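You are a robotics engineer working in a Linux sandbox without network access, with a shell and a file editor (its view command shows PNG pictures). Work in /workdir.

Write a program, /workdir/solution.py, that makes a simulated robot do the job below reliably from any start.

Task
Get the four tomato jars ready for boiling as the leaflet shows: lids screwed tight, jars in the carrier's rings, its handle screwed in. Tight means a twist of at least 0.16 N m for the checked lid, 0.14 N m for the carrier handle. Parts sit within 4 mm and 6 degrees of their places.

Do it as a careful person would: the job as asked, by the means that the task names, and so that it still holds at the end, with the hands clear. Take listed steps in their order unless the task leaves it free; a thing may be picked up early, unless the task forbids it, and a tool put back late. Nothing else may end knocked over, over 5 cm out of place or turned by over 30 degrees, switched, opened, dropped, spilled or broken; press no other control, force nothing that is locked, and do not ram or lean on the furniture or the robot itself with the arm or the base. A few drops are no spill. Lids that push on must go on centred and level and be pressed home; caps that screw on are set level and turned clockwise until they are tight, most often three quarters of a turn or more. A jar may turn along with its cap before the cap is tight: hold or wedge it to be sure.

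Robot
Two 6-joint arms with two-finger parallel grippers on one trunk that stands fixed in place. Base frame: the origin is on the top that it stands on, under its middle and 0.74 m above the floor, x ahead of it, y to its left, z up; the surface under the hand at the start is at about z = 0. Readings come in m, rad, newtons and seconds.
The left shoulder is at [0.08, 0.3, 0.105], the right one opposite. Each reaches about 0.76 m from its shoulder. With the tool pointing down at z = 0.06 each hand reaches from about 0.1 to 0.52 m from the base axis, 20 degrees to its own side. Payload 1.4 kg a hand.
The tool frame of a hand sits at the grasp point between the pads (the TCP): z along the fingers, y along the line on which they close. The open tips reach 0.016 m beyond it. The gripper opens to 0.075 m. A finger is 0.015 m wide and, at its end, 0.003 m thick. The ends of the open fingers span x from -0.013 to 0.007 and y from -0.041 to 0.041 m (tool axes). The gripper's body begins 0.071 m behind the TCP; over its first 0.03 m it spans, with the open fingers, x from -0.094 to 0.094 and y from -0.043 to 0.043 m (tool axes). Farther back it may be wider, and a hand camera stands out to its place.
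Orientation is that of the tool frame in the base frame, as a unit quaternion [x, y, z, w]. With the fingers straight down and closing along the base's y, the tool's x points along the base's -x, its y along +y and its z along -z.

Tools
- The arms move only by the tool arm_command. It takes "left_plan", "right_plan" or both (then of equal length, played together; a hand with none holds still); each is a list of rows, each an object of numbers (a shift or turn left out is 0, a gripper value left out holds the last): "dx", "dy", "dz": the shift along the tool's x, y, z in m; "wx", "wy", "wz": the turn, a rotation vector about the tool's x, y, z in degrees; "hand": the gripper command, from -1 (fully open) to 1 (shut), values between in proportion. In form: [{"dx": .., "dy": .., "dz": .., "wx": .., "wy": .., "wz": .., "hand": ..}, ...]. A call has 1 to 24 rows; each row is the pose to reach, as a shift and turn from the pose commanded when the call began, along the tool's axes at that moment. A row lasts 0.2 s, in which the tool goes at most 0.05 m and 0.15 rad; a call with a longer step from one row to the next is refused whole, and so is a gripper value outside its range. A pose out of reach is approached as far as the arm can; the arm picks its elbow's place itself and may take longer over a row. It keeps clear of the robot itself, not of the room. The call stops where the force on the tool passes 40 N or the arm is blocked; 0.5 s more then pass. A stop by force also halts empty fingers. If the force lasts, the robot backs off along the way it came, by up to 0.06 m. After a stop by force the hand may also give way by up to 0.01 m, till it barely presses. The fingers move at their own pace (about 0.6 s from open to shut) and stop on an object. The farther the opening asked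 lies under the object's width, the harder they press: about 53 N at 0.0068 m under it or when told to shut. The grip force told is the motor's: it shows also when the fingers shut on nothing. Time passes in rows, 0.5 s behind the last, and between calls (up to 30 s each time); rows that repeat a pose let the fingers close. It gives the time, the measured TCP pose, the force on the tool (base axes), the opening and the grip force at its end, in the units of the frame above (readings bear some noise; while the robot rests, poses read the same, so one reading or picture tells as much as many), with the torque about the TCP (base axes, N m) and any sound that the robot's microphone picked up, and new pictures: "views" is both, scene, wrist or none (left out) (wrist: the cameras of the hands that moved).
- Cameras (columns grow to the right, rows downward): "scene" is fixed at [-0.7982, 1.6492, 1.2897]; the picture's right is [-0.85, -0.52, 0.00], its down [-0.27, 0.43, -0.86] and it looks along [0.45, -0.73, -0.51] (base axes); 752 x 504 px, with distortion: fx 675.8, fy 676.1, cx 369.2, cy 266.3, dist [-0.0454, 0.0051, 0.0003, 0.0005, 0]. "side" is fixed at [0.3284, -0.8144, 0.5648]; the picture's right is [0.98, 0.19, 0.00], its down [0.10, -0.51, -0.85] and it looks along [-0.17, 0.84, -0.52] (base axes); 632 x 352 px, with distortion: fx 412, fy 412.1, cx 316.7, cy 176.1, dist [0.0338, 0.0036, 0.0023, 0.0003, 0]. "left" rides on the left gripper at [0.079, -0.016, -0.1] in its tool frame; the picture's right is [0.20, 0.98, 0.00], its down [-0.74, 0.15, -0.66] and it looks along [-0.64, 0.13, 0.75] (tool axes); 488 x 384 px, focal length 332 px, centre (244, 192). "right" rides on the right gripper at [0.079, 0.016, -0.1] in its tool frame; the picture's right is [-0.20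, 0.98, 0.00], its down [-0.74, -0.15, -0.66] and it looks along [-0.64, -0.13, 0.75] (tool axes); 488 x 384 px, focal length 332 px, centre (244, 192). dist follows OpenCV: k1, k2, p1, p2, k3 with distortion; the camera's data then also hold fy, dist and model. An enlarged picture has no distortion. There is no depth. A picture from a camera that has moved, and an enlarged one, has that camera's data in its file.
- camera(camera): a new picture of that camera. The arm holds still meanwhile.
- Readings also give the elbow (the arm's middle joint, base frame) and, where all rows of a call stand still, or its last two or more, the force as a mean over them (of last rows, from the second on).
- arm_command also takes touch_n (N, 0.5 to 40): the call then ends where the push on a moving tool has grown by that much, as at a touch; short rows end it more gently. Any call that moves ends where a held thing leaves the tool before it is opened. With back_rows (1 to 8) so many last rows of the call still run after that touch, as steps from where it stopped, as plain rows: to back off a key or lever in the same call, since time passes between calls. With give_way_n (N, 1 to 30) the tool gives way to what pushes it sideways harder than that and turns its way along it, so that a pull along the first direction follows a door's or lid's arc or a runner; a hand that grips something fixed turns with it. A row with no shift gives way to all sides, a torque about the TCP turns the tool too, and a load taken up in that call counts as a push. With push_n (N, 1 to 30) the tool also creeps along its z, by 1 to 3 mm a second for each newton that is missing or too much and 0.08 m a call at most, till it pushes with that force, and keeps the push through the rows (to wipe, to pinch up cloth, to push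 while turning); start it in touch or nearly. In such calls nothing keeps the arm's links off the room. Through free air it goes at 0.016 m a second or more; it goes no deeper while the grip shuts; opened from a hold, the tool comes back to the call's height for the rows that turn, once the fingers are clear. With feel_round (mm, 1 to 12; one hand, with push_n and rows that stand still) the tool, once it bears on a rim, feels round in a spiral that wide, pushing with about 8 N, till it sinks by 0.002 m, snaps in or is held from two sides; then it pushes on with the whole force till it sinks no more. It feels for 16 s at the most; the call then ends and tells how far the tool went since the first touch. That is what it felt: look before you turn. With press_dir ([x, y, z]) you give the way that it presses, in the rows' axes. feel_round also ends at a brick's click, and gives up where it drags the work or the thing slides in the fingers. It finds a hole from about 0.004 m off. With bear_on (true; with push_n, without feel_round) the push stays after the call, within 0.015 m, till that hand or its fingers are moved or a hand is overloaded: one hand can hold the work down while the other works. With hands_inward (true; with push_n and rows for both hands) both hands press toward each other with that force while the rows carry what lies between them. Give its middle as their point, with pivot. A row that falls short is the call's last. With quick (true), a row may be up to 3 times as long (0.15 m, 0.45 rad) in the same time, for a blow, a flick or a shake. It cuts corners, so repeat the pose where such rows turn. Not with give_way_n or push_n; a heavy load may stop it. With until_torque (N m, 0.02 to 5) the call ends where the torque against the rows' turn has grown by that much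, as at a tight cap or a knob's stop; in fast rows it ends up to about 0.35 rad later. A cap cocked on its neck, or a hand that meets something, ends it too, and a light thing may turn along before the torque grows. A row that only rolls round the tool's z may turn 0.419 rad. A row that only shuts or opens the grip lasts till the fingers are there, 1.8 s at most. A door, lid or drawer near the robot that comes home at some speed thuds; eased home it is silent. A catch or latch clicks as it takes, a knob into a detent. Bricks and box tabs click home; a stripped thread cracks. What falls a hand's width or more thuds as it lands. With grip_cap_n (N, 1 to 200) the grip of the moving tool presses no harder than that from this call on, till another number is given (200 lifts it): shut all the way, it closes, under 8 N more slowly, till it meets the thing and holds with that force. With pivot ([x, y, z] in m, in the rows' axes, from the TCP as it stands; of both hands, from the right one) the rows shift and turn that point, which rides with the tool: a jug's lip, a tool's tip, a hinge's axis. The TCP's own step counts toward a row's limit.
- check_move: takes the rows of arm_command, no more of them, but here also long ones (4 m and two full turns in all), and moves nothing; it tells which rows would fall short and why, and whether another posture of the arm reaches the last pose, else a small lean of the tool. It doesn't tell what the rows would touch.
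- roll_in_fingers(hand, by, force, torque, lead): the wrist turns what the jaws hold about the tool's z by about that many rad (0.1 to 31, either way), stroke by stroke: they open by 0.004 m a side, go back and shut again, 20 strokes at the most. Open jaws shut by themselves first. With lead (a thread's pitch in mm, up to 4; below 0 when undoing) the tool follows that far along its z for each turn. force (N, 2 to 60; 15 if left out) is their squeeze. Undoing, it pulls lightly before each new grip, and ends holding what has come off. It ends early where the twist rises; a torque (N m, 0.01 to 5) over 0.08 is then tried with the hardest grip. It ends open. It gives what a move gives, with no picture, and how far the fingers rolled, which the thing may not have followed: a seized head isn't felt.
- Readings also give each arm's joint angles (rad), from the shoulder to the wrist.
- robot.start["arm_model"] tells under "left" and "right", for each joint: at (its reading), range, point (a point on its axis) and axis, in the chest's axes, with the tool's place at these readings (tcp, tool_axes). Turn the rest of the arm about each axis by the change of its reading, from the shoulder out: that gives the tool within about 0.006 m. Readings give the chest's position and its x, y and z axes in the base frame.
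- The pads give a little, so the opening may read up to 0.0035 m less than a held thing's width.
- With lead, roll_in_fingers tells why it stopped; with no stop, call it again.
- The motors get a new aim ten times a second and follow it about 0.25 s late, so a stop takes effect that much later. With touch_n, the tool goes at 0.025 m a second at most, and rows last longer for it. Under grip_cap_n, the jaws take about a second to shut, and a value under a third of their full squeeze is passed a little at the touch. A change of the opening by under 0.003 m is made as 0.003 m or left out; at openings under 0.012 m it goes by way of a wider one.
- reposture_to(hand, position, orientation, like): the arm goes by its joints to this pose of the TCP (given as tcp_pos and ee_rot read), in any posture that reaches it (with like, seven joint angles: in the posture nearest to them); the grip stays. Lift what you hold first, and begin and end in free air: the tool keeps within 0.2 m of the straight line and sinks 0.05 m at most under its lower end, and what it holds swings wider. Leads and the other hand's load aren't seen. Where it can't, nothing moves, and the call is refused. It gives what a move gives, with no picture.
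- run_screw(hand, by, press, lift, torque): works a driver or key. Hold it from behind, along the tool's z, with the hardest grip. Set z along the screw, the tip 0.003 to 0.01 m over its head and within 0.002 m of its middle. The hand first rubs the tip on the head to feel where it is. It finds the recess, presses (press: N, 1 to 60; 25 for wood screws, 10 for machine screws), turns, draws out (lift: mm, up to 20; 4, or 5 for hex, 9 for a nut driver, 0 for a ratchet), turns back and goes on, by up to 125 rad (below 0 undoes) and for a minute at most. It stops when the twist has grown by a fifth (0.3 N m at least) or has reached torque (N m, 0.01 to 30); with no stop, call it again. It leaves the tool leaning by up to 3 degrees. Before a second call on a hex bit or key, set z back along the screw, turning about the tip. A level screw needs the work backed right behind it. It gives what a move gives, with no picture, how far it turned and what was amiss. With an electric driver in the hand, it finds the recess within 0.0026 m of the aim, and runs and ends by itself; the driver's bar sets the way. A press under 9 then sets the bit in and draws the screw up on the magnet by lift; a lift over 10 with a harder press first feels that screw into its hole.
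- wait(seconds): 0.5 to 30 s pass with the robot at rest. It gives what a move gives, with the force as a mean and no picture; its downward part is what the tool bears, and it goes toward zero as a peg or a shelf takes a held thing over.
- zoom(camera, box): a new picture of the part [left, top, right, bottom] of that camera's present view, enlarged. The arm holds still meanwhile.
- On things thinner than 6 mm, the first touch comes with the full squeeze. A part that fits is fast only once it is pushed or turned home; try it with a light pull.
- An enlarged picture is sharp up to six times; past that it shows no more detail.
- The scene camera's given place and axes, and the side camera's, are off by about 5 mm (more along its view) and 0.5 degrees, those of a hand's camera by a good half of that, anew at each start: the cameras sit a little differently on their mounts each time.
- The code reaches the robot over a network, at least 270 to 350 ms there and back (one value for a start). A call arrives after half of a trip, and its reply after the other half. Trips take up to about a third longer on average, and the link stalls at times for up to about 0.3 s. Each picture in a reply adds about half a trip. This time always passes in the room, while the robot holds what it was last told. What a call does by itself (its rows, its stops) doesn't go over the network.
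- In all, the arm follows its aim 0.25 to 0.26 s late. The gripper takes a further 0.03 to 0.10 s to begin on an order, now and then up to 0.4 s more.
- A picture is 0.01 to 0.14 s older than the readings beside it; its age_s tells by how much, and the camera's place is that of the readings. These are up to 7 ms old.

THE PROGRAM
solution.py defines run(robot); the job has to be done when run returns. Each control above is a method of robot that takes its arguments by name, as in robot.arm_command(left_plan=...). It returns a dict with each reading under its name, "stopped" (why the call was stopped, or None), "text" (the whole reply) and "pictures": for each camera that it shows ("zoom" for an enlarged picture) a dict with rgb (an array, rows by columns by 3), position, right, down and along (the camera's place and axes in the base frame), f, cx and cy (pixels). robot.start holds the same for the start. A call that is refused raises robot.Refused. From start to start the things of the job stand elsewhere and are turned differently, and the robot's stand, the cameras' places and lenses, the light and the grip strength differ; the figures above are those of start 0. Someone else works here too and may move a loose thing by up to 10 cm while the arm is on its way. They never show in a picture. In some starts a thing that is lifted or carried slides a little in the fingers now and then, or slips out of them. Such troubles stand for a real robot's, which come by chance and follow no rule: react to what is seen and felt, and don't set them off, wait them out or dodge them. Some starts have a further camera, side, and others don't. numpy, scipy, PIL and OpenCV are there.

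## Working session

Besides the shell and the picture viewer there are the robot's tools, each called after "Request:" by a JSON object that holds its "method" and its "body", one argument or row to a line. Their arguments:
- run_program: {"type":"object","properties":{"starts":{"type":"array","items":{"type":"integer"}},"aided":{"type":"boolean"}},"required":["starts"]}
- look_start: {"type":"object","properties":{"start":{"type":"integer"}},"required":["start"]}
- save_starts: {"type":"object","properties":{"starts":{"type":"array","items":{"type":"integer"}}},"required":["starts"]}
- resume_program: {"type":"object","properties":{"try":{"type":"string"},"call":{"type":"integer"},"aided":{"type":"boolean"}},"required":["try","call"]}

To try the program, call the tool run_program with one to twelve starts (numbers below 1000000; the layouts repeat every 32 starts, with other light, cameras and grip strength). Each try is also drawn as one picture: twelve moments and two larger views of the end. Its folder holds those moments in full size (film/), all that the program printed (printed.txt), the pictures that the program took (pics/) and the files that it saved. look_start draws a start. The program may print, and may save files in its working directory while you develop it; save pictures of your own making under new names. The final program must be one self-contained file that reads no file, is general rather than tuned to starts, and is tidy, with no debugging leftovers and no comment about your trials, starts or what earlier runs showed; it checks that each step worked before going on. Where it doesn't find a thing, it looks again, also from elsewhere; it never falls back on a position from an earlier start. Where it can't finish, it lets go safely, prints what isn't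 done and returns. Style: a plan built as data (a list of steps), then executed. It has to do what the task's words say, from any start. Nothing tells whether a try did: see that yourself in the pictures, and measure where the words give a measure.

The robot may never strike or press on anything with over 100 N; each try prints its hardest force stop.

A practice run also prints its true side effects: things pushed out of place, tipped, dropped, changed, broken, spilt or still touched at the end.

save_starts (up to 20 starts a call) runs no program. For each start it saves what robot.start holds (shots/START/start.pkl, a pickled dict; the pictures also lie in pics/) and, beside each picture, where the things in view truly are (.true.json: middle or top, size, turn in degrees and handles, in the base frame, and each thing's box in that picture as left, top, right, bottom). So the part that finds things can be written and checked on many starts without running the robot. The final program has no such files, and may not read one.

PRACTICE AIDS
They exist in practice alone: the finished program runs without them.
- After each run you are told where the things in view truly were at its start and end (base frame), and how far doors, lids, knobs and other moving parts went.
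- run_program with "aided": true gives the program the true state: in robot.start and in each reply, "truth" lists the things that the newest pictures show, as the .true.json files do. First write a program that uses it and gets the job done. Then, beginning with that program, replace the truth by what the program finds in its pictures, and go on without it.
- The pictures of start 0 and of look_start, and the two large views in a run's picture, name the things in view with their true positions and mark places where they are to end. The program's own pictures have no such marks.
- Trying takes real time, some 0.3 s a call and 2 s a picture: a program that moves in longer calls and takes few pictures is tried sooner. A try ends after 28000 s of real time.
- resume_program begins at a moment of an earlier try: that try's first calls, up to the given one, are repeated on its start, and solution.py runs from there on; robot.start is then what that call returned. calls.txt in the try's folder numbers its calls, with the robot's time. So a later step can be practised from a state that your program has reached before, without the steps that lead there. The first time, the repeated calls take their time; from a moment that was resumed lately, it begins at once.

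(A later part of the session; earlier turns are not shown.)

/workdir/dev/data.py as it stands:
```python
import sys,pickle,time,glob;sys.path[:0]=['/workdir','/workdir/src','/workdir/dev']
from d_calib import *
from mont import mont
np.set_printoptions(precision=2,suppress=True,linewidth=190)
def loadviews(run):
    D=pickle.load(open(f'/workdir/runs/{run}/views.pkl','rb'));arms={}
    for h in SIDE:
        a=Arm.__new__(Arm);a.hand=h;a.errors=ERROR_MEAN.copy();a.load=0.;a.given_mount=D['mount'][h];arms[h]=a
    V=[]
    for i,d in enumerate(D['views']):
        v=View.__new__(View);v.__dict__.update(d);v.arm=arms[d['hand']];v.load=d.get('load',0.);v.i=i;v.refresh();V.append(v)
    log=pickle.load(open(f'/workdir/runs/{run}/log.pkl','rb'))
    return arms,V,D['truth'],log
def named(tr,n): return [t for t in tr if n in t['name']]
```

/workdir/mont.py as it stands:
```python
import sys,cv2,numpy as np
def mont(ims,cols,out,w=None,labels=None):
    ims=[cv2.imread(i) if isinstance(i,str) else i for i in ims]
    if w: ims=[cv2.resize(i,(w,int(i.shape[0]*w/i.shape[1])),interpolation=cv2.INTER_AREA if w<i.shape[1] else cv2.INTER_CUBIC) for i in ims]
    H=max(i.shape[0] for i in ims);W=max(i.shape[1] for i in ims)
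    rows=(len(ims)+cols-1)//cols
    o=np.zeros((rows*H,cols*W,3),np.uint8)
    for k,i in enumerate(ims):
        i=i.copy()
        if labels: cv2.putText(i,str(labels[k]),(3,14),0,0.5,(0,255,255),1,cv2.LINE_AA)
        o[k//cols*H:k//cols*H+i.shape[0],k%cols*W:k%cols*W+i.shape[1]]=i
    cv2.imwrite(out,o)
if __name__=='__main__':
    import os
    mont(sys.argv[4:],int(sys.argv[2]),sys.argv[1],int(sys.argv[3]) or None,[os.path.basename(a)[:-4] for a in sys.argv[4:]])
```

```bash
cd /workdir; grep -v '^ *$' runs/012_start15/notes.txt | cut -c1-330 | sed 's/ p \[[^]]*\]//'
```

```text
== push 30 off 0 tq 0.06
   rel 10.0 jar [0.332, 0.037, 0.05] 154.0 0 car [0.285, 0.069, 0.016] 99.0 0
 stroke t 539.7  off [  0.2   0.8  -5.9   2.6  -1.6 -24.3] F [-2.  -4.2 12.1] M [ 0.12 -0.06 -0.07] w 52.4 g 52 stopped in row 14 (right hand): the torque grew by the amount asked; the commanded pose is now the measured one
   rel -13.0 jar [0.332, 0.037, 0.05] 155.0 0 car [0.285, 0.069, 0.016] 99.0 0
== push 30 off 0 tq 0.1
   rel 14.0 jar [0.332, 0.037, 0.05] 156.0 0 car [0.285, 0.069, 0.016] 99.0 0
 stroke t 557.8  off [  1.1  -0.   -5.2   2.2  -1.4 -31.9] F [-2.8 -3.  12.2] M [-0.01 -0.17 -0.01] w 52.0 g 51 stopped in row 17 (right hand): the torque grew by the amount asked; the commanded pose is now the measured one
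   rel -14.0 jar [0.332, 0.037, 0.05] 155.0 0 car [0.285, 0.069, 0.016] 99.0 0
== push 30 off 0 tq 0.14
   rel 13.0 jar [0.332, 0.037, 0.05] 156.0 0 car [0.285, 0.069, 0.016] 99.0 0
 stroke t 577.2  off [  0.5  -0.7  -4.9   2.2  -1.9 -35.6] F [-3.7 -1.3 11.4] M [ 0.04 -0.15 -0.06] w 52.2 g 52 stopped in row 20 (right hand): the torque grew by the amount asked; the commanded pose is now the measured one
   rel -19.0 jar [0.332, 0.037, 0.05] 155.0 0 car [0.285, 0.069, 0.016] 99.0 0
== push 30 off 0 tq 0.18
   rel 6.0 jar [0.332, 0.038, 0.05] 157.0 0 car [0.285, 0.069, 0.016] 99.0 0
 stroke t 598.6  off [  1.   -0.5  -6.7   3.   -1.7 -32. ] F [-5.4 -3.1 11.1] M [-0.04 -0.17 -0.04] w 52.4 g 52 stopped in row 18 (right hand): the torque grew by the amount asked; the commanded pose is now the measured one
   rel -22.0 jar [0.332, 0.038, 0.05] 156.0 0 car [0.285, 0.069, 0.016] 99.0 0
== push 30 off 0 tq 0.22
   rel -22.0 jar [0.333, 0.037, 0.05] 177.0 0 car [0.285, 0.069, 0.016] 99.0 0
 stroke t 613.3  off [-0.1  0.8 -5.5  2.7 -0.5 -4.5] F [-0.1 -1.4 13.6] M [ 0.02 -0.17 -0.01] w 52.2 g 50 stopped in row 4 (right hand): the torque grew by the amount asked; the commanded pose is now the measured one
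   rel -24.0 jar [0.333, 0.038, 0.05] 176.0 0 car [0.285, 0.07, 0.016] 99.0 0
== push 30 off 0.006 tq 0.22
   rel -23.0 jar [0.333, 0.038, 0.05] -158.0 0 car [0.285, 0.07, 0.016] 99.0 0
 side t 629.0  off [ -2.6  -0.6 -11.2   1.3  -0.8  -2.1] F [-1.2 -5.8 30.4] M [ 0.36 -0.1  -0.09] w 52.2 g 52 
   rel -24.0 jar [0.333, 0.038, 0.05] -157.0 0 car [0.285, 0.07, 0.016] 99.0 0
 stroke t 631.1  off [-0.9  0.  -3.1  2.1 -2.3 -4.1] F [-0.2 -0.7 12.7] M [ 0.15 -0.01 -0.05] w 52.2 g 52 stopped in row 4 (right hand): the torque grew by the amount asked; the commanded pose is now the measured one
   rel -24.0 jar [0.332, 0.038, 0.05] -159.0 0 car [0.285, 0.07, 0.016] 99.0 0
== push 30 off 0.012 tq 0.22
   rel -24.0 jar [0.333, 0.038, 0.05] -132.0 0 car [0.285, 0.07, 0.016] 99.0 0
 side t 646.8  off [ -4.   -0.9 -10.3   0.7  -2.   -2.2] F [-1.6 -8.5 27.4] M [ 0.36  0.06 -0.14] w 52.0 g 51 
   rel -24.0 jar [0.332, 0.038, 0.05] -132.0 1 car [0.285, 0.07, 0.016] 99.0 0
 stroke t 649.3  off [-3.  -0.2 -2.4  1.6 -3.1 -5.9] F [-3.7 -5.3 10.6] M [0.16 0.02 0.03] w 52.0 g 52 stopped in row 4 (right hand): the torque grew by the amount asked; the commanded pose is now the measured one
   rel -24.0 jar [0.331, 0.038, 0.05] -135.0 0 car [0.285, 0.07, 0.016] 99.0 0
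== push 30 off 0.012 tq 0.3
   rel -25.0 jar [0.333, 0.038, 0.05] -109.0 0 car [0.285, 0.07, 0.016] 99.0 0
 side t 663.8  off [ -3.4  -0.1 -13.2   0.7  -1.7  -2.1] F [ 1.8 -5.4 31.7] M [ 0.28  0.15 -0.12] w 52.4 g 52 
   rel -24.0 jar [0.333, 0.038, 0.05] -109.0 0 car [0.285, 0.07, 0.016] 99.0 0
 stroke t 673.1  off [ -3.3   0.6 -16.5   0.9  -3.3 -44.7] F [-4.3 -6.4 30.8] M [ 0.1  -0.3   0.22] w 52.2 g 52 
   rel -30.0 jar [0.332, 0.038, 0.05] -143.0 0 car [0.285, 0.07, 0.016] 99.0 0
== push 30 off -0.012 tq 0.4
   rel -30.0 jar [0.334, 0.038, 0.05] -120.0 0 car [0.286, 0.07, 0.016] 99.0 0
 side t 687.8  off [  4.6  -2.6 -19.9   2.6   1.3  -0.2] F [-9.3 -3.6 30.4] M [-0.2  -0.74 -0.11] w 51.7 g 48 
   rel -29.0 jar [0.334, 0.037, 0.05] -119.0 1 car [0.286, 0.07, 0.016] 99.0 0
 stroke t 696.7  off [  5.7  -1.9 -19.4   2.4   0.2 -42.4] F [-8.7 -4.2 30.2] M [-0.2  -0.43  0.26] w 51.7 g 48 
   rel -30.0 jar [0.334, 0.038, 0.051] -161.0 2 car [0.286, 0.07, 0.016] 99.0 0
```

```bash
cd /workdir/dev; cat > t23.py <<'E'
from data import *
from PIL import Image
ims=[]
for s in (1,4,5,9,10,12,13,17,19,20,23,26,28,30,31,24):
    im=np.array(Image.open(f'../shots/{s}/pics/000_{"left" if s%2 else "right"}.png').convert('RGB'));f=cv2.GaussianBlur(im.astype(np.float32),(0,0),.8)
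    m=(f[...,0]-2*f[...,1]+f[...,2])/(f.sum(-1)+25)
    ims+=[im[:300,:,::-1],cv2.applyColorMap(np.clip((m[:300]+.15)/.6*255,0,255).astype(np.uint8),cv2.COLORMAP_TURBO)]
mont(ims,8,'../v/a.png',245)
E
python3 t23.py
```

```text
(no output)
```

View /workdir/v/a.png

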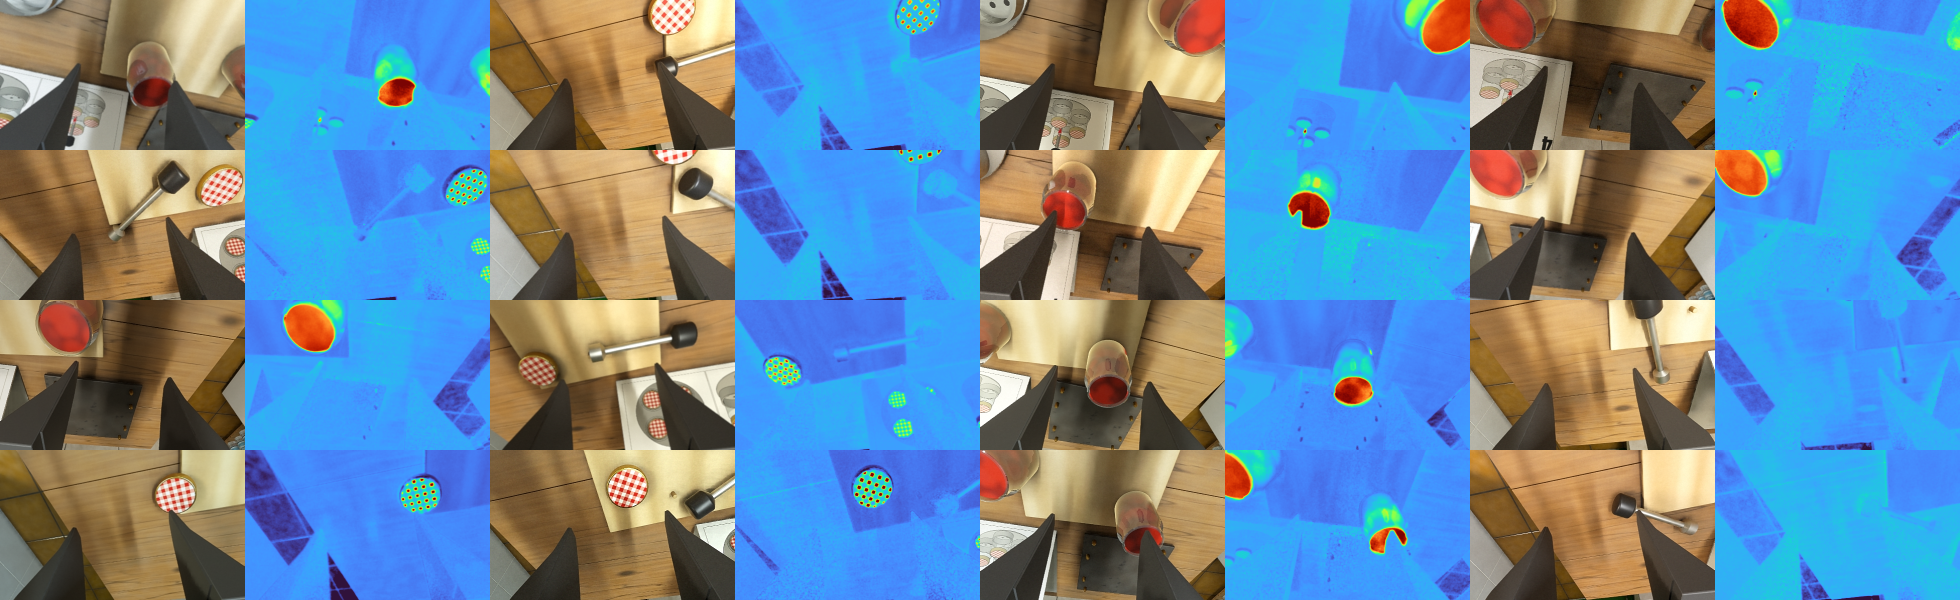

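```bash
cd /workdir; wc -l src/*.py dev/*.py; cat src/a_geom.py src/b_space.py
```

```text
  176 src/a_geom.py
  149 src/b_space.py
  186 src/c_arm.py
  139 src/d_calib.py
   44 dev/arm0.py
   23 dev/cam0.py
   45 dev/collect.py
   14 dev/data.py
   24 dev/e1.py
   34 dev/e2.py
   23 dev/e3.py
   22 dev/e4.py
   77 dev/exp.py
   50 dev/kin.py
   19 dev/kin0.py
   26 dev/rec.py
   22 dev/t1.py
   12 dev/t10.py
   19 dev/t11.py
   30 dev/t12.py
    8 dev/t13.py
   19 dev/t14.py
   16 dev/t15.py
   33 dev/t16.py
    8 dev/t17.py
    7 dev/t18.py
   43 dev/t19.py
   19 dev/t2.py
   26 dev/t20.py
   27 dev/t21.py
    7 dev/t22.py
    8 dev/t23.py
   45 dev/t3.py
   28 dev/t4.py
   29 dev/t5.py
   20 dev/t6.py
   33 dev/t7.py
   18 dev/t8.py
   31 dev/t9.py
    5 dev/vv.py
 1564 total
import itertools

import cv2
import numpy as np
from scipy import ndimage
from scipy.optimize import least_squares
from scipy.spatial import cKDTree
from scipy.spatial.transform import Rotation

# ---------------------------------------------------------------------------
# The parts (m)
# ---------------------------------------------------------------------------

JAR_R, JAR_H = 0.028, 0.082
LID_R, LID_H = 0.027, 0.012
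HANDLE_L, KNOB_R, KNOB_L, SOCKET_R, SOCKET_L, ROD_R = 0.138, 0.016, 0.028, 0.013, 0.018, 0.005
PLATE_R, PLATE_H, RING_R, RING_TOP = 0.092, 0.009, 0.033, 0.031
BOARD_H = 0.010
RINGS = 0.0403 * np.array([[1, 1, 0], [-1, 1, 0], [-1, -1, 0], [1, -1, 0]])
HOLES = np.array([ring + [r * np.cos(a), r * np.sin(a), PLATE_H] for ring in RINGS
                  for r, a in [(0, 0)] + [(0.017, k * np.pi / 3) for k in range(6)]])

# ---------------------------------------------------------------------------
# Poses: 4 x 4 matrices, singly or in stacks
# ---------------------------------------------------------------------------

X, Y, Z = np.eye(3)
inv = np.linalg.inv
rad = np.radians


def norm(v):
    return np.linalg.norm(v, axis=-1)


def unit(v):
    return v / np.maximum(norm(v), 1e-12)[..., None]


def angle(a, b):
    return np.arccos(np.clip((unit(a) * unit(b)).sum(-1), -1, 1))


def rot(axis, a):
    """Rotation matrices about the coordinate axis 0, 1 or 2."""
    a = np.asarray(a, float)
    i, j = (axis + 1) % 3, (axis + 2) % 3
    R = np.zeros(a.shape + (3, 3))
    R[..., axis, axis] = 1
    R[..., i, i] = R[..., j, j] = np.cos(a)
    R[..., j, i] = np.sin(a)
    R[..., i, j] = -R[..., j, i]
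    return R


def pose(p=(0, 0, 0), R=np.eye(3)):
    p, R = np.asarray(p, float), np.asarray(R, float)
    T = np.zeros(np.broadcast_shapes(p.shape[:-1], R.shape[:-2]) + (4, 4))
    T[..., :3, :3], T[..., :3, 3], T[..., 3, 3] = R, p, 1
    return T


def turn(axis, a):
    return pose(R=rot(axis, a))


def twist(x):
    """The pose with shift x[:3] and rotation vector x[3:]."""
    return pose(x[..., :3], Rotation.from_rotvec(x[..., 3:]).as_matrix())


def untwist(T):
    return np.concatenate([T[..., :3, 3], Rotation.from_matrix(T[..., :3, :3]).as_rotvec()], -1)


def apply(T, points):
    return points @ np.swapaxes(T[..., :3, :3], -1, -2) + (T[..., None, :3, 3] if T.ndim > 2 else T[:3, 3])


def frame(p, axis):
    """A pose at p with its z along the axis and its y level."""
    z = unit(np.asarray(axis, float))
    y = unit(np.cross(Z, z)) if abs(z[2]) < 0.999999 else Y
    return pose(p, np.column_stack([np.cross(y, z), y, z]))


def between(A, B, step, step_turn=0.1):
    """Poses on the straight way from A (left out) to B."""
    d = untwist(inv(A) @ B)
    n = int(max(1, np.ceil(norm(d[:3]) / step - 1e-6), np.ceil(norm(d[3:]) / step_turn - 1e-6)))
    return A @ twist(np.arange(1, n + 1)[:, None] / n * d)


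def grid(*axes):
    """All combinations of the given values, one array for each axis."""
    return [a.ravel() for a in np.meshgrid(*axes, indexing="ij")]


# ---------------------------------------------------------------------------
# Arm kinematics
# ---------------------------------------------------------------------------

SIDE = {"left": 1.0, "right": -1.0}
OTHER = {"left": "right", "right": "left"}
Q_MIN = np.array([-2.583, -1.536, 0.035, -1.536, 0.035, -2.059])
Q_MAX = np.array([3.019, 2.059, 3.054, 1.536, 3.107, 2.059])
UPPER_ARM, FOREARM, WRIST = 0.264, np.array([-0.06, 0, 0.245]), 0.074
WRIST_TO_TCP = np.array([0.044, 0, 0.1662])
OPENING, TIP = 0.075, 0.016


def foot(hand):
    return np.array([0.06, SIDE[hand] * 0.3, 0.105])


def links(hand, q):
    """Places of shoulder, elbow, both wrist joints and TCP, and the six links' axes."""
    s, q = SIDE[hand], np.asarray(q, float)
    R = [rot(2, -s * q[..., 0])]
    for axis, a in [(1, q[..., 1]), (1, q[..., 2]), (1, q[..., 3]),
                    (0, s * (np.pi / 2 - q[..., 4])), (2, -s * q[..., 5])]:
        R.append(R[-1] @ rot(axis, a))
    P = [foot(hand) + R[0] @ (0.02 * X)]
    for k, arm in [(1, UPPER_ARM * Z), (2, FOREARM), (3, WRIST * Z), (5, WRIST_TO_TCP)]:
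        P.append(P[-1] + R[k] @ arm)
    return P, R


def forward(hand, q):
    P, R = links(hand, q)
    return pose(P[-1], R[-1])


def inverse(hand, T):
    """Joint angles for tool poses, and how far each stays from a limit (below 0: out of reach)."""
    s, R = SIDE[hand], T[..., :3, :3]
    w = T[..., :3, 3] - R @ WRIST_TO_TCP - foot(hand)
    swing, out = np.arctan2(w[..., 1], w[..., 0]), norm(w[..., :2])
    R = rot(2, -swing) @ R
    pitch = np.arctan2(R[..., 0, 2], R[..., 2, 2])
    yaw = -np.arcsin(np.clip(R[..., 1, 2], -1, 1))
    R = rot(0, -yaw) @ rot(1, -pitch) @ R
    roll = np.arctan2(R[..., 1, 0], R[..., 0, 0])
    r, h = out - 0.02 - WRIST * np.sin(pitch), w[..., 2] - WRIST * np.cos(pitch)
    a, b = UPPER_ARM, norm(FOREARM)
    bend = np.arccos(np.clip((r * r + h * h - a * a - b * b) / (2 * a * b), -1, 1))
    shoulder = np.arctan2(r, h) - np.arctan2(b * np.sin(bend), a + b * np.cos(bend))
    elbow = bend - np.arctan2(FOREARM[0], FOREARM[2])
    wrist = (pitch - shoulder - elbow + np.pi) % (2 * np.pi) - np.pi
    q = np.stack([-s * swing, shoulder, elbow, wrist, np.pi / 2 - s * yaw, -s * roll], -1)
    slack = np.minimum(q - Q_MIN, Q_MAX - q).min(-1)
    return q, np.minimum.reduce([slack, bend - 0.25, 4 * (out - 0.06), 1.3 - np.abs(yaw)])


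def jacobian(hand, q):
    """How the tool shifts and turns with each joint, and the TCP."""
    P, R = links(hand, q)
    s = SIDE[hand]
    axes = np.stack([-s * R[0][..., 2], R[1][..., 1], R[2][..., 1], R[3][..., 1], -s * R[4][..., 0], -s * R[5][..., 2]], -2)
    levers = P[4][..., None, :] - np.stack([P[0] - 0.02 * R[0][..., 0], P[0], P[1], P[2], P[3], P[3]], -2)
    return np.swapaxes(np.concatenate([np.cross(axes, levers), axes], -1), -1, -2), P[4]


def gravity_torque(hand, q, load=0.0):
    """Rough torques (N m) that the arm's weight and a load (kg) put on the joints."""
    P, R = links(hand, q)
    s = SIDE[hand]
    masses = [(1, 1.0, (P[0] + P[1]) / 2), (2, 0.9, (P[1] + P[2]) / 2), (3, 0.45, (P[2] + P[3]) / 2),
              (5, 0.7, P[3] + R[5] @ [0.005, 0, 0.07]), (5, load, P[4])]
    joints = [(1, P[0], R[1][..., 1]), (2, P[1], R[2][..., 1]), (3, P[2], R[3][..., 1]),
              (4, P[3], -s * R[4][..., 0]), (5, P[3], -s * R[5][..., 2])]
    torque = np.zeros(np.shape(q))
    for j, at, axis in joints:
        moment = sum(m * (c - at) for k, m, c in masses if k >= j)
        torque[..., j] = 9.81 * (moment[..., 0] * axis[..., 1] - moment[..., 1] * axis[..., 0])
    return torque
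from a_geom import *  # DEV
# ---------------------------------------------------------------------------
# Free space: the robot as spheres, the things round it as distance functions
# ---------------------------------------------------------------------------

FINGER = np.array([(x, z, r) for z, r, xs in [
    (0.014, 0.002, (0.005, -0.003, -0.011)),
    (0.002, 0.003, (0.004, -0.009, -0.022)),
    (-0.012, 0.0045, (0.003, -0.016, -0.035)),
    (-0.028, 0.0065, (0.001, -0.015, -0.032, -0.050)),
    (-0.045, 0.009, (-0.001, -0.022, -0.045, -0.066)),
    (-0.060, 0.012, (-0.003, -0.024, -0.045, -0.066, -0.085))] for x in xs])
PALM = np.array([(x, y, -0.081, 0.017) for x in (-0.08, -0.056, -0.032, -0.008) for y in (-0.032, 0, 0.032)]
                + [(-0.044, 0, z, 0.032) for z in (-0.11, -0.14, -0.17)]
                + [(-0.083, 0, -0.1, 0.019), (0.087, -0.017, -0.109, 0.019), (0.06, -0.013, -0.114, 0.008),
                   (0.035, -0.01, -0.117, 0.008), (0.01, -0.007, -0.12, 0.008)])
NOTHING = np.zeros((0, 4))


def hand_spheres(hand, width):
    """Rows of x, y, z and radius in the tool frame; the fingers come first."""
    x, z, r = FINGER.T
    fingers = [np.column_stack([x, s * (width / 2 + r), z, r]) for s in (1, -1)]
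    return np.vstack(fingers + [PALM * [1, SIDE[hand], 1, 1]])


def arm_spheres(hand, q):
    """Centres and radii for wrist, forearm and upper arm."""
    P, R = links(hand, q)
    parts = [(P[3] + R[3] @ [-0.055, 0, 0], 0.044), (P[2] + R[3] @ [0, 0.015, 0], 0.042),
             (P[2] + R[3] @ [0, -0.015, 0], 0.042), (P[1] + R[2] @ [-0.03, 0, 0.02], 0.05)]
    parts += [(P[1] + R[2] @ [-0.06, 0, z], 0.036) for z in (0.06, 0.11, 0.16, 0.2)]
    parts += [(P[0] + R[1] @ (z * Z), 0.04) for z in (0.06, 0.11, 0.16, 0.21)] + [(P[1], 0.05)]
    return np.stack([c for c, _ in parts], -2), np.array([r for _, r in parts])


def cylinder(T, radius, low, high):
    """Distance to a cylinder along the z of T, from low to high."""
    def distance(points):
        p = (points - T[:3, 3]) @ T[:3, :3]
        a = np.hypot(p[..., 0], p[..., 1]) - radius
        b = np.abs(p[..., 2] - (low + high) / 2) - (high - low) / 2
        return np.hypot(np.maximum(a, 0), np.maximum(b, 0)) + np.minimum(np.maximum(a, b), 0)
    return distance


def box(T, low, high):
    low, high = np.array(low), np.array(high)

    def distance(points):
        d = np.abs((points - T[:3, 3]) @ T[:3, :3] - (low + high) / 2) - (high - low) / 2
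        return norm(np.maximum(d, 0)) + np.minimum(d.max(-1), 0)
    return distance


def balls(centres, radii):
    trees = [(cKDTree(centres[np.ceil(radii / 0.017) == k]), radii[np.ceil(radii / 0.017) == k].max())
             for k in np.unique(np.ceil(radii / 0.017))]
    return lambda points: np.minimum.reduce(
        [np.minimum(tree.query(points, distance_upper_bound=0.13)[0] - r, 0.09) for tree, r in trees])


def level(height):
    return lambda points: points[..., 2] - height


def with_margin(shape, margin):
    return lambda points: shape(points) - margin


MAST = [cylinder(pose(), 0.052, 0, 0.09), cylinder(frame(0.06 * Z, [-0.28, 0, 1]), 0.04, 0, 1.0)]


class Space:
    """Where one arm may be, with a given opening and load, among given shapes."""

    def __init__(self, arm, shapes, width=OPENING, load=NOTHING):
        self.arm, self.hand, self.shapes = arm, arm.hand, shapes
        self.tool = np.vstack([hand_spheres(arm.hand, width), load])

    def tool_clearance(self, T):
        centres = apply(T, self.tool[:, :3])
        return np.minimum.reduce([(shape(centres) - self.tool[:, 3]).min(-1) for shape in self.shapes])

    def clearance(self, q):
        """The least distance to the shapes and to the arm's own foot and upper arm."""
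        q = np.atleast_2d(q)
        if len(q) > 1500:
            return np.concatenate([self.clearance(part) for part in np.array_split(q, len(q) // 1000 + 1)])
        P, R = links(self.hand, q)
        arm, arm_radii = arm_spheres(self.hand, q)
        centres = np.concatenate([apply(pose(P[4], R[5]), self.tool[:, :3]), arm], 1)
        radii = np.r_[self.tool[:, 3], arm_radii + 0.004]
        least = np.minimum.reduce([(shape(centres) - radii).min(-1) for shape in self.shapes])
        n = len(self.tool) + 3
        p = (centres[:, :n] - P[0][:, None]) @ R[0]
        base = cylinder(pose([-0.02, 0, -0.105]), 0.037, 0, 0.07)(p)
        shoulder = cylinder(turn(0, np.pi / 2), 0.036, -0.042, 0.042)(p)
        upper = cylinder(pose(), 0.034, 0, UPPER_ARM)((centres[:, :n] - P[0][:, None]) @ R[1])
        return np.minimum(least, (np.minimum.reduce([base, shoulder, upper]) - radii[:n]).min(-1) - 0.003)

    def rate(self, T, slack=0.03):
        """Joint angles and clearance for a stack of tool poses; -1 where out of reach."""
        q, spare = self.arm.reach(T)
        clear = np.full(len(T), -1.0)
        if (spare > slack).any():
            clear[spare > slack] = self.clearance(q[spare > slack])
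        return q, clear

    def route(self, start, goal, margin=0.02, upright=None):
        """Corners of a way in joint space that keeps the margin, less only close to its ends.

        With upright (a direction in the tool frame) ways that tip it least are preferred."""
        ends = np.array([start, goal])
        tight = np.minimum(self.clearance(ends) - 0.003, margin)
        reach = np.array([0.4, 0.4, 0.35, 0.25, 0.2, 0.1])

        def free(a, b):
            n = int(np.abs(b - a) @ reach / 0.015) + 2
            q = a + (b - a) * np.linspace(0, 1, n)[:, None]
            need = np.minimum(margin, (tight + 0.1 * np.abs(q[:, None] - ends) @ reach).min(1))
            again, spare = self.arm.reach(forward(self.hand, q))
            usable = (np.abs(again - q).max(1) < 1e-3) & (spare > min(spare[0], spare[-1], 0.02) - 0.01)
            return usable.all() and (self.clearance(q[::4]) >= need[::4]).all() and (self.clearance(q) >= need).all()

        def cost(way):
            way = np.array(way)
            length = (np.abs(np.diff(way, axis=0)) @ reach).sum()
            if upright is None:
                return length
            return length + 0.3 * angle(forward(self.hand, way)[:, :3, :3] @ upright, Z).max()

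        if free(start, goal):
            return [start, goal]
        rng = np.random.default_rng(0)

        def raised(q, by):
            return np.clip(q + by * np.array([0, -1, 0.2, 0.3, 0, 0]), Q_MIN + 0.05, Q_MAX - 0.04)
        for spread in (0.15, 0.3, 0.5, 0.8):
            ways = []
            for k in range(60):
                shares = [rng.uniform(0.2, 0.8)] if k % 2 else [rng.uniform(0, 0.2), rng.uniform(0.8, 1)]
                vias = [raised(start + (goal - start) * u + rng.normal(0, spread * 0.6, 6), rng.uniform(0, 1.5 * spread))
                        for u in shares]
                ways.append([start] + vias + [goal])
            for way in sorted(ways, key=cost):
                if self.clearance(np.array(way[1:-1])).min() > tight.min() and all(map(free, way, way[1:])):
                    return way
        return None
```

```bash
cd /workdir; cat src/c_arm.py src/d_calib.py
```

```text
from b_space import *  # DEV
# ---------------------------------------------------------------------------
# An arm with its camera. Poses are true ones; the arm's errors are taken out here.
# ---------------------------------------------------------------------------

# Joint offsets (6), joint give for each N m (6), camera mount (6), shift and turn of the work space (6).
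ERROR_MEAN = np.r_[np.zeros(6), rad([0, 0.06, 0.13, 0.45, 1.0, 0.8]), np.zeros(12)]
ERROR_SPREAD = np.r_[rad([0.5, 0.5, 0.5, 4, 2, 2.5]), rad([1e-3, 0.04, 0.07, 0.2, 0.3, 0.3]),
                     0.003, 0.003, 0.003, rad([0.3, 0.3, 0.3]), 0.02, 0.007, 0.004, rad([0.4, 1.0, 0.4])]
HOME = np.array([0, 0.433, 1.27, 1.44, 1.566, 0])


class Trouble(Exception):
    """A step did not work out."""


def camera_pose(picture):
    axes = np.column_stack([picture["right"], picture["down"], picture["along"]])
    return pose(picture["position"], Rotation.from_matrix(axes).as_matrix())


class View:
    """A picture from a hand's camera."""

    def __init__(self, arm, picture):
        self.arm, self.load, self.width = arm, arm.load, arm.width
        self.rgb, self.f = picture["rgb"], picture["f"]
        self.centre = np.array([picture["cx"], picture["cy"]]) - 0.5
        self.q = inverse(arm.hand, camera_pose(picture) @ inv(arm.given_mount))[0]
        self.refresh()

    def refresh(self):
        self.tool = self.arm.true_pose(self.q, self.load)
        self.T = self.tool @ self.arm.mount

    def project(self, points, T=None):
        T = self.T if T is None else T
        p = (points - T[:3, 3]) @ T[:3, :3]
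        return p[..., :2] / np.maximum(p[..., 2:], 1e-3) * self.f + self.centre

    def rays(self, pixels):
        p = (np.asarray(pixels, float) - self.centre) / self.f
        return unit(np.concatenate([p, np.ones(p.shape[:-1] + (1,))], -1) @ self.T[:3, :3].T)

    def on_level(self, pixels, height):
        rays = self.rays(pixels)
        return self.T[:3, 3] + rays * (height - self.T[2, 3]) / np.minimum(rays[..., 2:], -1e-3)

    def open_area(self):
        """The pixels that the hand itself leaves free."""
        hidden = np.zeros(self.rgb.shape[:2], np.uint8)
        n = len(FINGER)
        for part in np.split(hand_spheres(self.arm.hand, self.width)[:2 * n + 12], [n, 2 * n]):
            hull = np.vstack([part[:, :3] + (part[:, 3:] + 0.001) * d for d in np.r_[np.eye(3), -np.eye(3)]])
            hull = hull[apply(inv(self.arm.mount), hull)[:, 2] > 0.01]
            pixels = self.project(hull, self.arm.mount).astype(np.int32)
            cv2.fillConvexPoly(hidden, cv2.convexHull(pixels), 1)
        return hidden == 0


class Arm:
    def __init__(self, robot, hand):
        self.robot, self.hand = robot, hand
        self.errors = ERROR_MEAN.copy()
        self.load = 0.0
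        self.take_readings(robot.start)
        self.aim = self.read
        self.trim = np.zeros(6)
        self.given_mount = inv(self.read) @ camera_pose(robot.start["pictures"][hand])

    def take_readings(self, reply):
        def get(name):
            return np.array(reply[f"{self.hand}_{name}"])
        self.read = pose(get("tcp_pos"), Rotation.from_quat(get("ee_rot")).as_matrix())
        self.force, self.torque = get("force"), get("torque")
        self.width, self.grip_force = float(get("width")), float(get("grip_force"))

    def joint_error(self, q, load, errors):
        J, tcp = jacobian(self.hand, q)
        drift = np.concatenate([errors[18:21] + np.cross(errors[21:], tcp - [0.4, 0.3 * SIDE[self.hand], 0.13]),
                                np.broadcast_to(errors[21:], tcp.shape)], -1)
        Jt = np.swapaxes(J, -1, -2)
        dq = (Jt @ np.linalg.solve(J @ Jt + 1e-5 * np.eye(6), drift[..., None]))[..., 0]
        dq = dq * 0.15 / np.maximum(np.abs(dq).max(-1, keepdims=True), 0.15)
        return errors[:6] + errors[6:12] * gravity_torque(self.hand, q, load) + dq

    def true_pose(self, q, load, errors=None):
        return forward(self.hand, q + self.joint_error(q, load, self.errors if errors is None else errors))

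    @property
    def mount(self):
        return self.given_mount @ twist(self.errors[12:18])

    @property
    def T(self):
        return self.true_pose(inverse(self.hand, self.read)[0], self.load)

    @property
    def q(self):
        return inverse(self.hand, self.T)[0]

    def read_joints(self, q, rounds=5):
        """What the joints read when they truly are at q."""
        read = q
        for _ in range(rounds):
            read = q - self.joint_error(read, self.load, self.errors)
        return read

    def reach(self, T):
        """True joint angles for tool poses, and how far they and their readings stay from a limit."""
        q, slack = inverse(self.hand, T)
        near = slack > 0
        if near.any():
            read = self.read_joints(q[near], 2)
            slack[near] = np.minimum(slack[near], np.minimum(read - Q_MIN, Q_MAX - read).min(-1))
        return q, slack

    def send(self, aims, grip=None, **options):
        """Play rows to the given motor aims; returns why they were stopped, or None."""
        for first in range(0, len(aims), 24):
            part = aims[first:first + 24]
            steps = untwist(inv(self.aim) @ part) * np.r_[np.ones(3), np.full(3, np.degrees(1))]
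            rows = [dict(zip(("dx", "dy", "dz", "wx", "wy", "wz"), map(float, step))) for step in steps]
            if grip is not None:
                rows[0]["hand"] = float(grip)
            try:
                self.reply = self.robot.arm_command(**{self.hand + "_plan": rows}, **options)
            except self.robot.Refused as refusal:
                raise Trouble(f"a move was refused: {refusal}")
            self.take_readings(self.reply)
            self.aim = part[-1]
            if self.reply["stopped"] or "push_n" in options:
                self.aim, self.trim = self.read, np.zeros(6)
            if self.reply["stopped"]:
                return self.reply["stopped"]
        return None

    def play(self, poses, **options):
        """Go through true poses, one a row."""
        aims = forward(self.hand, np.clip(self.read_joints(inverse(self.hand, poses)[0]) + self.trim, Q_MIN, Q_MAX))
        return self.send(np.concatenate([between(self.aim, aims[0], 0.048, 0.145), aims[1:]]), **options)

    def glide(self, T, step=0.02, **options):
        return self.play(between(self.T, T, step), **options)

    def follow(self, way, step=0.04, grip=None):
        """Go along the corners of a way in joint space, starting and ending gently."""
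        q = np.vstack([np.linspace(a, b, 40) for a, b in zip(way, way[1:])])
        moves = untwist(inv(forward(self.hand, q[:-1])) @ forward(self.hand, q[1:]))
        rows = np.maximum.reduce([norm(moves[:, :3]) / step, norm(moves[:, 3:]) / 0.135,
                                  np.abs(np.diff(q, axis=0)).max(1) / 0.2])
        along = np.r_[0, np.cumsum(rows)]
        marks = np.r_[np.linspace(0.5, along[-1] - 0.4, int(np.ceil(along[-1])) + 1) if along[-1] > 1 else [], along[-1]]
        poses = forward(self.hand, np.column_stack([np.interp(marks, along, column) for column in q.T]))
        self.trim = np.zeros(6)
        stopped = self.play(poses, grip=grip)
        if stopped:
            raise Trouble(f"the {self.hand} arm was stopped on its way: {stopped}")
        self.aim = self.aim @ twist(0.4 * untwist(inv(self.aim) @ self.read))

    def settle(self, T, within=0.0008, tries=3):
        """Make up for sag and friction until the readings say that the tool is at T."""
        for _ in range(tries):
            off = untwist(inv(self.T) @ T)
            if norm(off[:3]) < within and norm(off[3:]) < 12 * within:
                return
            now = inverse(self.hand, self.read)[0]
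            self.trim = np.clip(inverse(self.hand, self.aim)[0] - now, -0.1, 0.1)
            if self.play(T[None]):
                raise Trouble(f"the {self.hand} arm met something")

    def set_grip(self, width, **options):
        self.send(self.aim[None], grip=1 - 2 * width / OPENING, **options)

    def look(self, at=None, radius=0.0):
        """A picture; enlarged round a point if one is given."""
        if at is not None:
            p = apply(inv(self.T @ self.mount), at)
            full = self.robot.start["pictures"][self.hand]
            size = np.array(full["rgb"].shape[1::-1])
            half = size / 2 * max(2 * radius * full["f"] / p[2] / size[1], 1 / 5)
            if p[2] > 0 and half[0] < 0.45 * size[0]:
                mid = np.clip(p[:2] / p[2] * full["f"] + [full["cx"], full["cy"]], half, size - half)
                corners = [int(v) for v in np.r_[mid - half, mid + half]]
                return View(self, self.robot.zoom(camera=self.hand, box=corners)["pictures"]["zoom"])
        return View(self, self.robot.camera(camera=self.hand)["pictures"][self.hand])
from c_arm import *  # DEV
# ---------------------------------------------------------------------------
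# The carrier's drain holes: they place the carrier and calibrate the arms
# ---------------------------------------------------------------------------


def sample(image, pixels, border=0):
    """The picture's values at a 2-d array of pixel positions."""
    pixels = np.clip(pixels, -9, 9999).astype(np.float32)
    return cv2.remap(image, pixels[..., 0], pixels[..., 1], cv2.INTER_LINEAR, borderValue=(border,) * 4)


def chart(centre, half, cell, height):
    """The points of a level square, as rows (y) of columns (x)."""
    x, y = np.meshgrid(np.arange(-half, half, cell) + centre[0], np.arange(-half, half, cell) + centre[1])
    return np.stack([x, y, np.full_like(x, height)], -1)


def peaks(score, size, least):
    """Rows and columns of the local maxima, the strongest first."""
    top = (score >= cv2.dilate(score, np.ones((size, size), np.uint8))) & (score > least)
    rows, columns = np.nonzero(top)
    order = np.argsort(-score[rows, columns])
    return rows[order], columns[order]


def dark_spots(view, centre, half):
    """Pixels of hole-sized dark spots on a grey ground."""
    cell = 0.0006
    points = chart(centre, half, cell, PLATE_H)
    pixels = view.project(points)
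    flat = sample(view.rgb.astype(np.float32), pixels)
    seen = cv2.erode(sample(view.open_area().astype(np.float32), pixels), np.ones((11, 11))) > 0.99
    light = np.log(flat.mean(-1) + 10)
    soft = cv2.GaussianBlur(light, (0, 0), 1.3)
    around = [np.roll(soft, (round(8.5 * np.sin(a)), round(8.5 * np.cos(a))), (0, 1)) for a in np.arange(12) * np.pi / 6]
    contrast = np.min(around, 0) - cv2.GaussianBlur(light, (0, 0), 2.2)
    ground = cv2.GaussianBlur(flat, (0, 0), 6)
    grey = (ground[..., 0] - ground[..., 2]) < 0.33 * ground[..., 0]
    spots = []
    for row, column in list(zip(*peaks(contrast * (seen & grey), 11, 0.1)))[:80]:
        near = np.s_[row - 8:row + 9, column - 8:column + 9]
        if soft[near].shape == (17, 17):
            depth = np.clip((soft[row, column] + contrast[row, column] - soft[near]) / contrast[row, column] - 0.25, 0, 0.5)
            depth *= norm(np.moveaxis(np.mgrid[-8:9, -8:9], 0, -1)) < 8.3
            if depth.sum() > 15:
                spots.append((points[near] * depth[..., None]).sum((0, 1)) / depth.sum())
    return view.project(np.reshape(spots, (-1, 3)))


class Sighting:
    """The camera's pose in the carrier's frame, as the holes in one picture give it."""

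    def __init__(self, view, camera, weight, holes):
        self.view, self.camera, self.weight, self.holes = view, camera, weight, holes

    def carrier(self, like=None):
        """The carrier's pose; of its two alike turns the one nearer to a given pose."""
        if like is not None and (self.view.T @ inv(self.camera))[:3, 0] @ like[:3, 0] < 0:
            self.camera = turn(2, np.pi) @ self.camera
        return self.view.T @ inv(self.camera)


def laid_flat(T, height=0.0):
    return pose([T[0, 3], T[1, 3], height], rot(2, np.arctan2(T[1, 0], T[0, 0])))


def sight_carrier(view, near, half=0.14, least=13):
    spots = dark_spots(view, near, half)
    if len(spots) < least:
        return None
    flat = view.on_level(spots, PLATE_H)
    flat_tree, pixel_tree = cKDTree(flat), cKDTree(spots)
    guesses = []
    for yaw in rad(np.arange(0, 180, 4)):
        model = HOLES @ rot(2, yaw).T
        middles = (flat[:, None] - model[::7]).reshape(-1, 3)
        votes = np.exp(-(flat_tree.query(middles[:, None] + model, distance_upper_bound=0.012)[0] / 0.005) ** 2).sum(1)
        guesses += [(votes[k], pose(middles[k], rot(2, yaw))) for k in np.argsort(-votes)[:3]]
    scale = view.f / norm(view.T[:3, 3] - flat.mean(0))
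    best = None
    for _, guess in sorted(guesses, key=lambda g: -g[0])[:10]:
        camera, shift = inv(guess) @ view.T, np.zeros(6)
        for tolerance in (0.007, 0.004, 0.002, 0.001):
            gap, match = pixel_tree.query(view.project(HOLES, camera @ twist(shift)))
            used = gap < max(tolerance * scale, 1.0)
            if used.sum() < 0.6 * least:
                break

            def misfit(x):
                pixels = view.project(HOLES[used], camera @ twist(x)) - spots[match[used]]
                return np.r_[pixels.ravel() / np.hypot(0.25, 0.00012 * scale), x / 0.1]
            fit = least_squares(misfit, shift, method="lm")
            shift = fit.x
        else:
            rings = len(set(np.nonzero(used)[0] // 7))
            score = used.sum() - 0.1 * fit.cost
            if used.sum() >= least and rings >= 3 and (best is None or score > best[0]):
                best = score, camera @ twist(shift), fit.jac, used
    if best is None:
        return None
    _, camera, jacobian, used = best
    doubt = inv(jacobian.T @ jacobian) + np.diag(np.r_[np.full(3, 0.0004), np.full(3, rad(0.1))] ** 2)
    sighting = Sighting(view, camera, np.linalg.cholesky(inv(doubt)).T, used)
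    return sighting if angle(sighting.carrier()[:3, 2], Z) < rad(12) else None


def calibrate(arms, sightings, carrier):
    """Fit the arms' errors and the carrier's pose to the sightings; those that don't agree are left out."""
    n = len(ERROR_MEAN)
    for sighting in sightings:
        sighting.carrier(carrier)
    sightings = sorted(sightings, key=lambda s: arms.index(s.view.arm))

    def misfit(x):
        C = carrier @ twist(np.r_[x[0], x[1], 0, 0, 0, x[2]])
        parts, priors = [], [x[3:]]
        for arm, z in zip(arms, x[3:].reshape(-1, n)):
            errors = ERROR_MEAN + ERROR_SPREAD * z
            group = [s for s in sightings if s.view.arm is arm]
            tools = arm.true_pose(np.array([HOME] + [s.view.q for s in group]), 0.0, errors)
            priors.append((tools[0] - forward(arm.hand, HOME))[:3, 3] / 0.002)
            if group:
                off = untwist(inv(C @ np.array([s.camera for s in group])) @ tools[1:] @ arm.given_mount @ twist(errors[12:18]))
                off = np.einsum("nij,nj->ni", np.array([s.weight for s in group]), off)
                parts.append((off / (1 + (norm(off)[:, None] / 6) ** 2) ** 0.25).ravel())
        return np.concatenate(parts + priors)
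    x = np.r_[np.zeros(3), *[(arm.errors - ERROR_MEAN) / ERROR_SPREAD for arm in arms]]
    while sightings:
        x = least_squares(misfit, x, method="lm", ftol=1e-4).x
        worst = norm(misfit(x)[:6 * len(sightings)].reshape(-1, 6))
        if worst.max() < 6:
            break
        del sightings[worst.argmax()]
    for arm, z in zip(arms, x[3:].reshape(-1, n)):
        arm.errors = ERROR_MEAN + ERROR_SPREAD * z
    for sighting in sightings:
        sighting.view.refresh()
    return carrier @ twist(np.r_[x[0], x[1], 0, 0, 0, x[2]]), sightings
```

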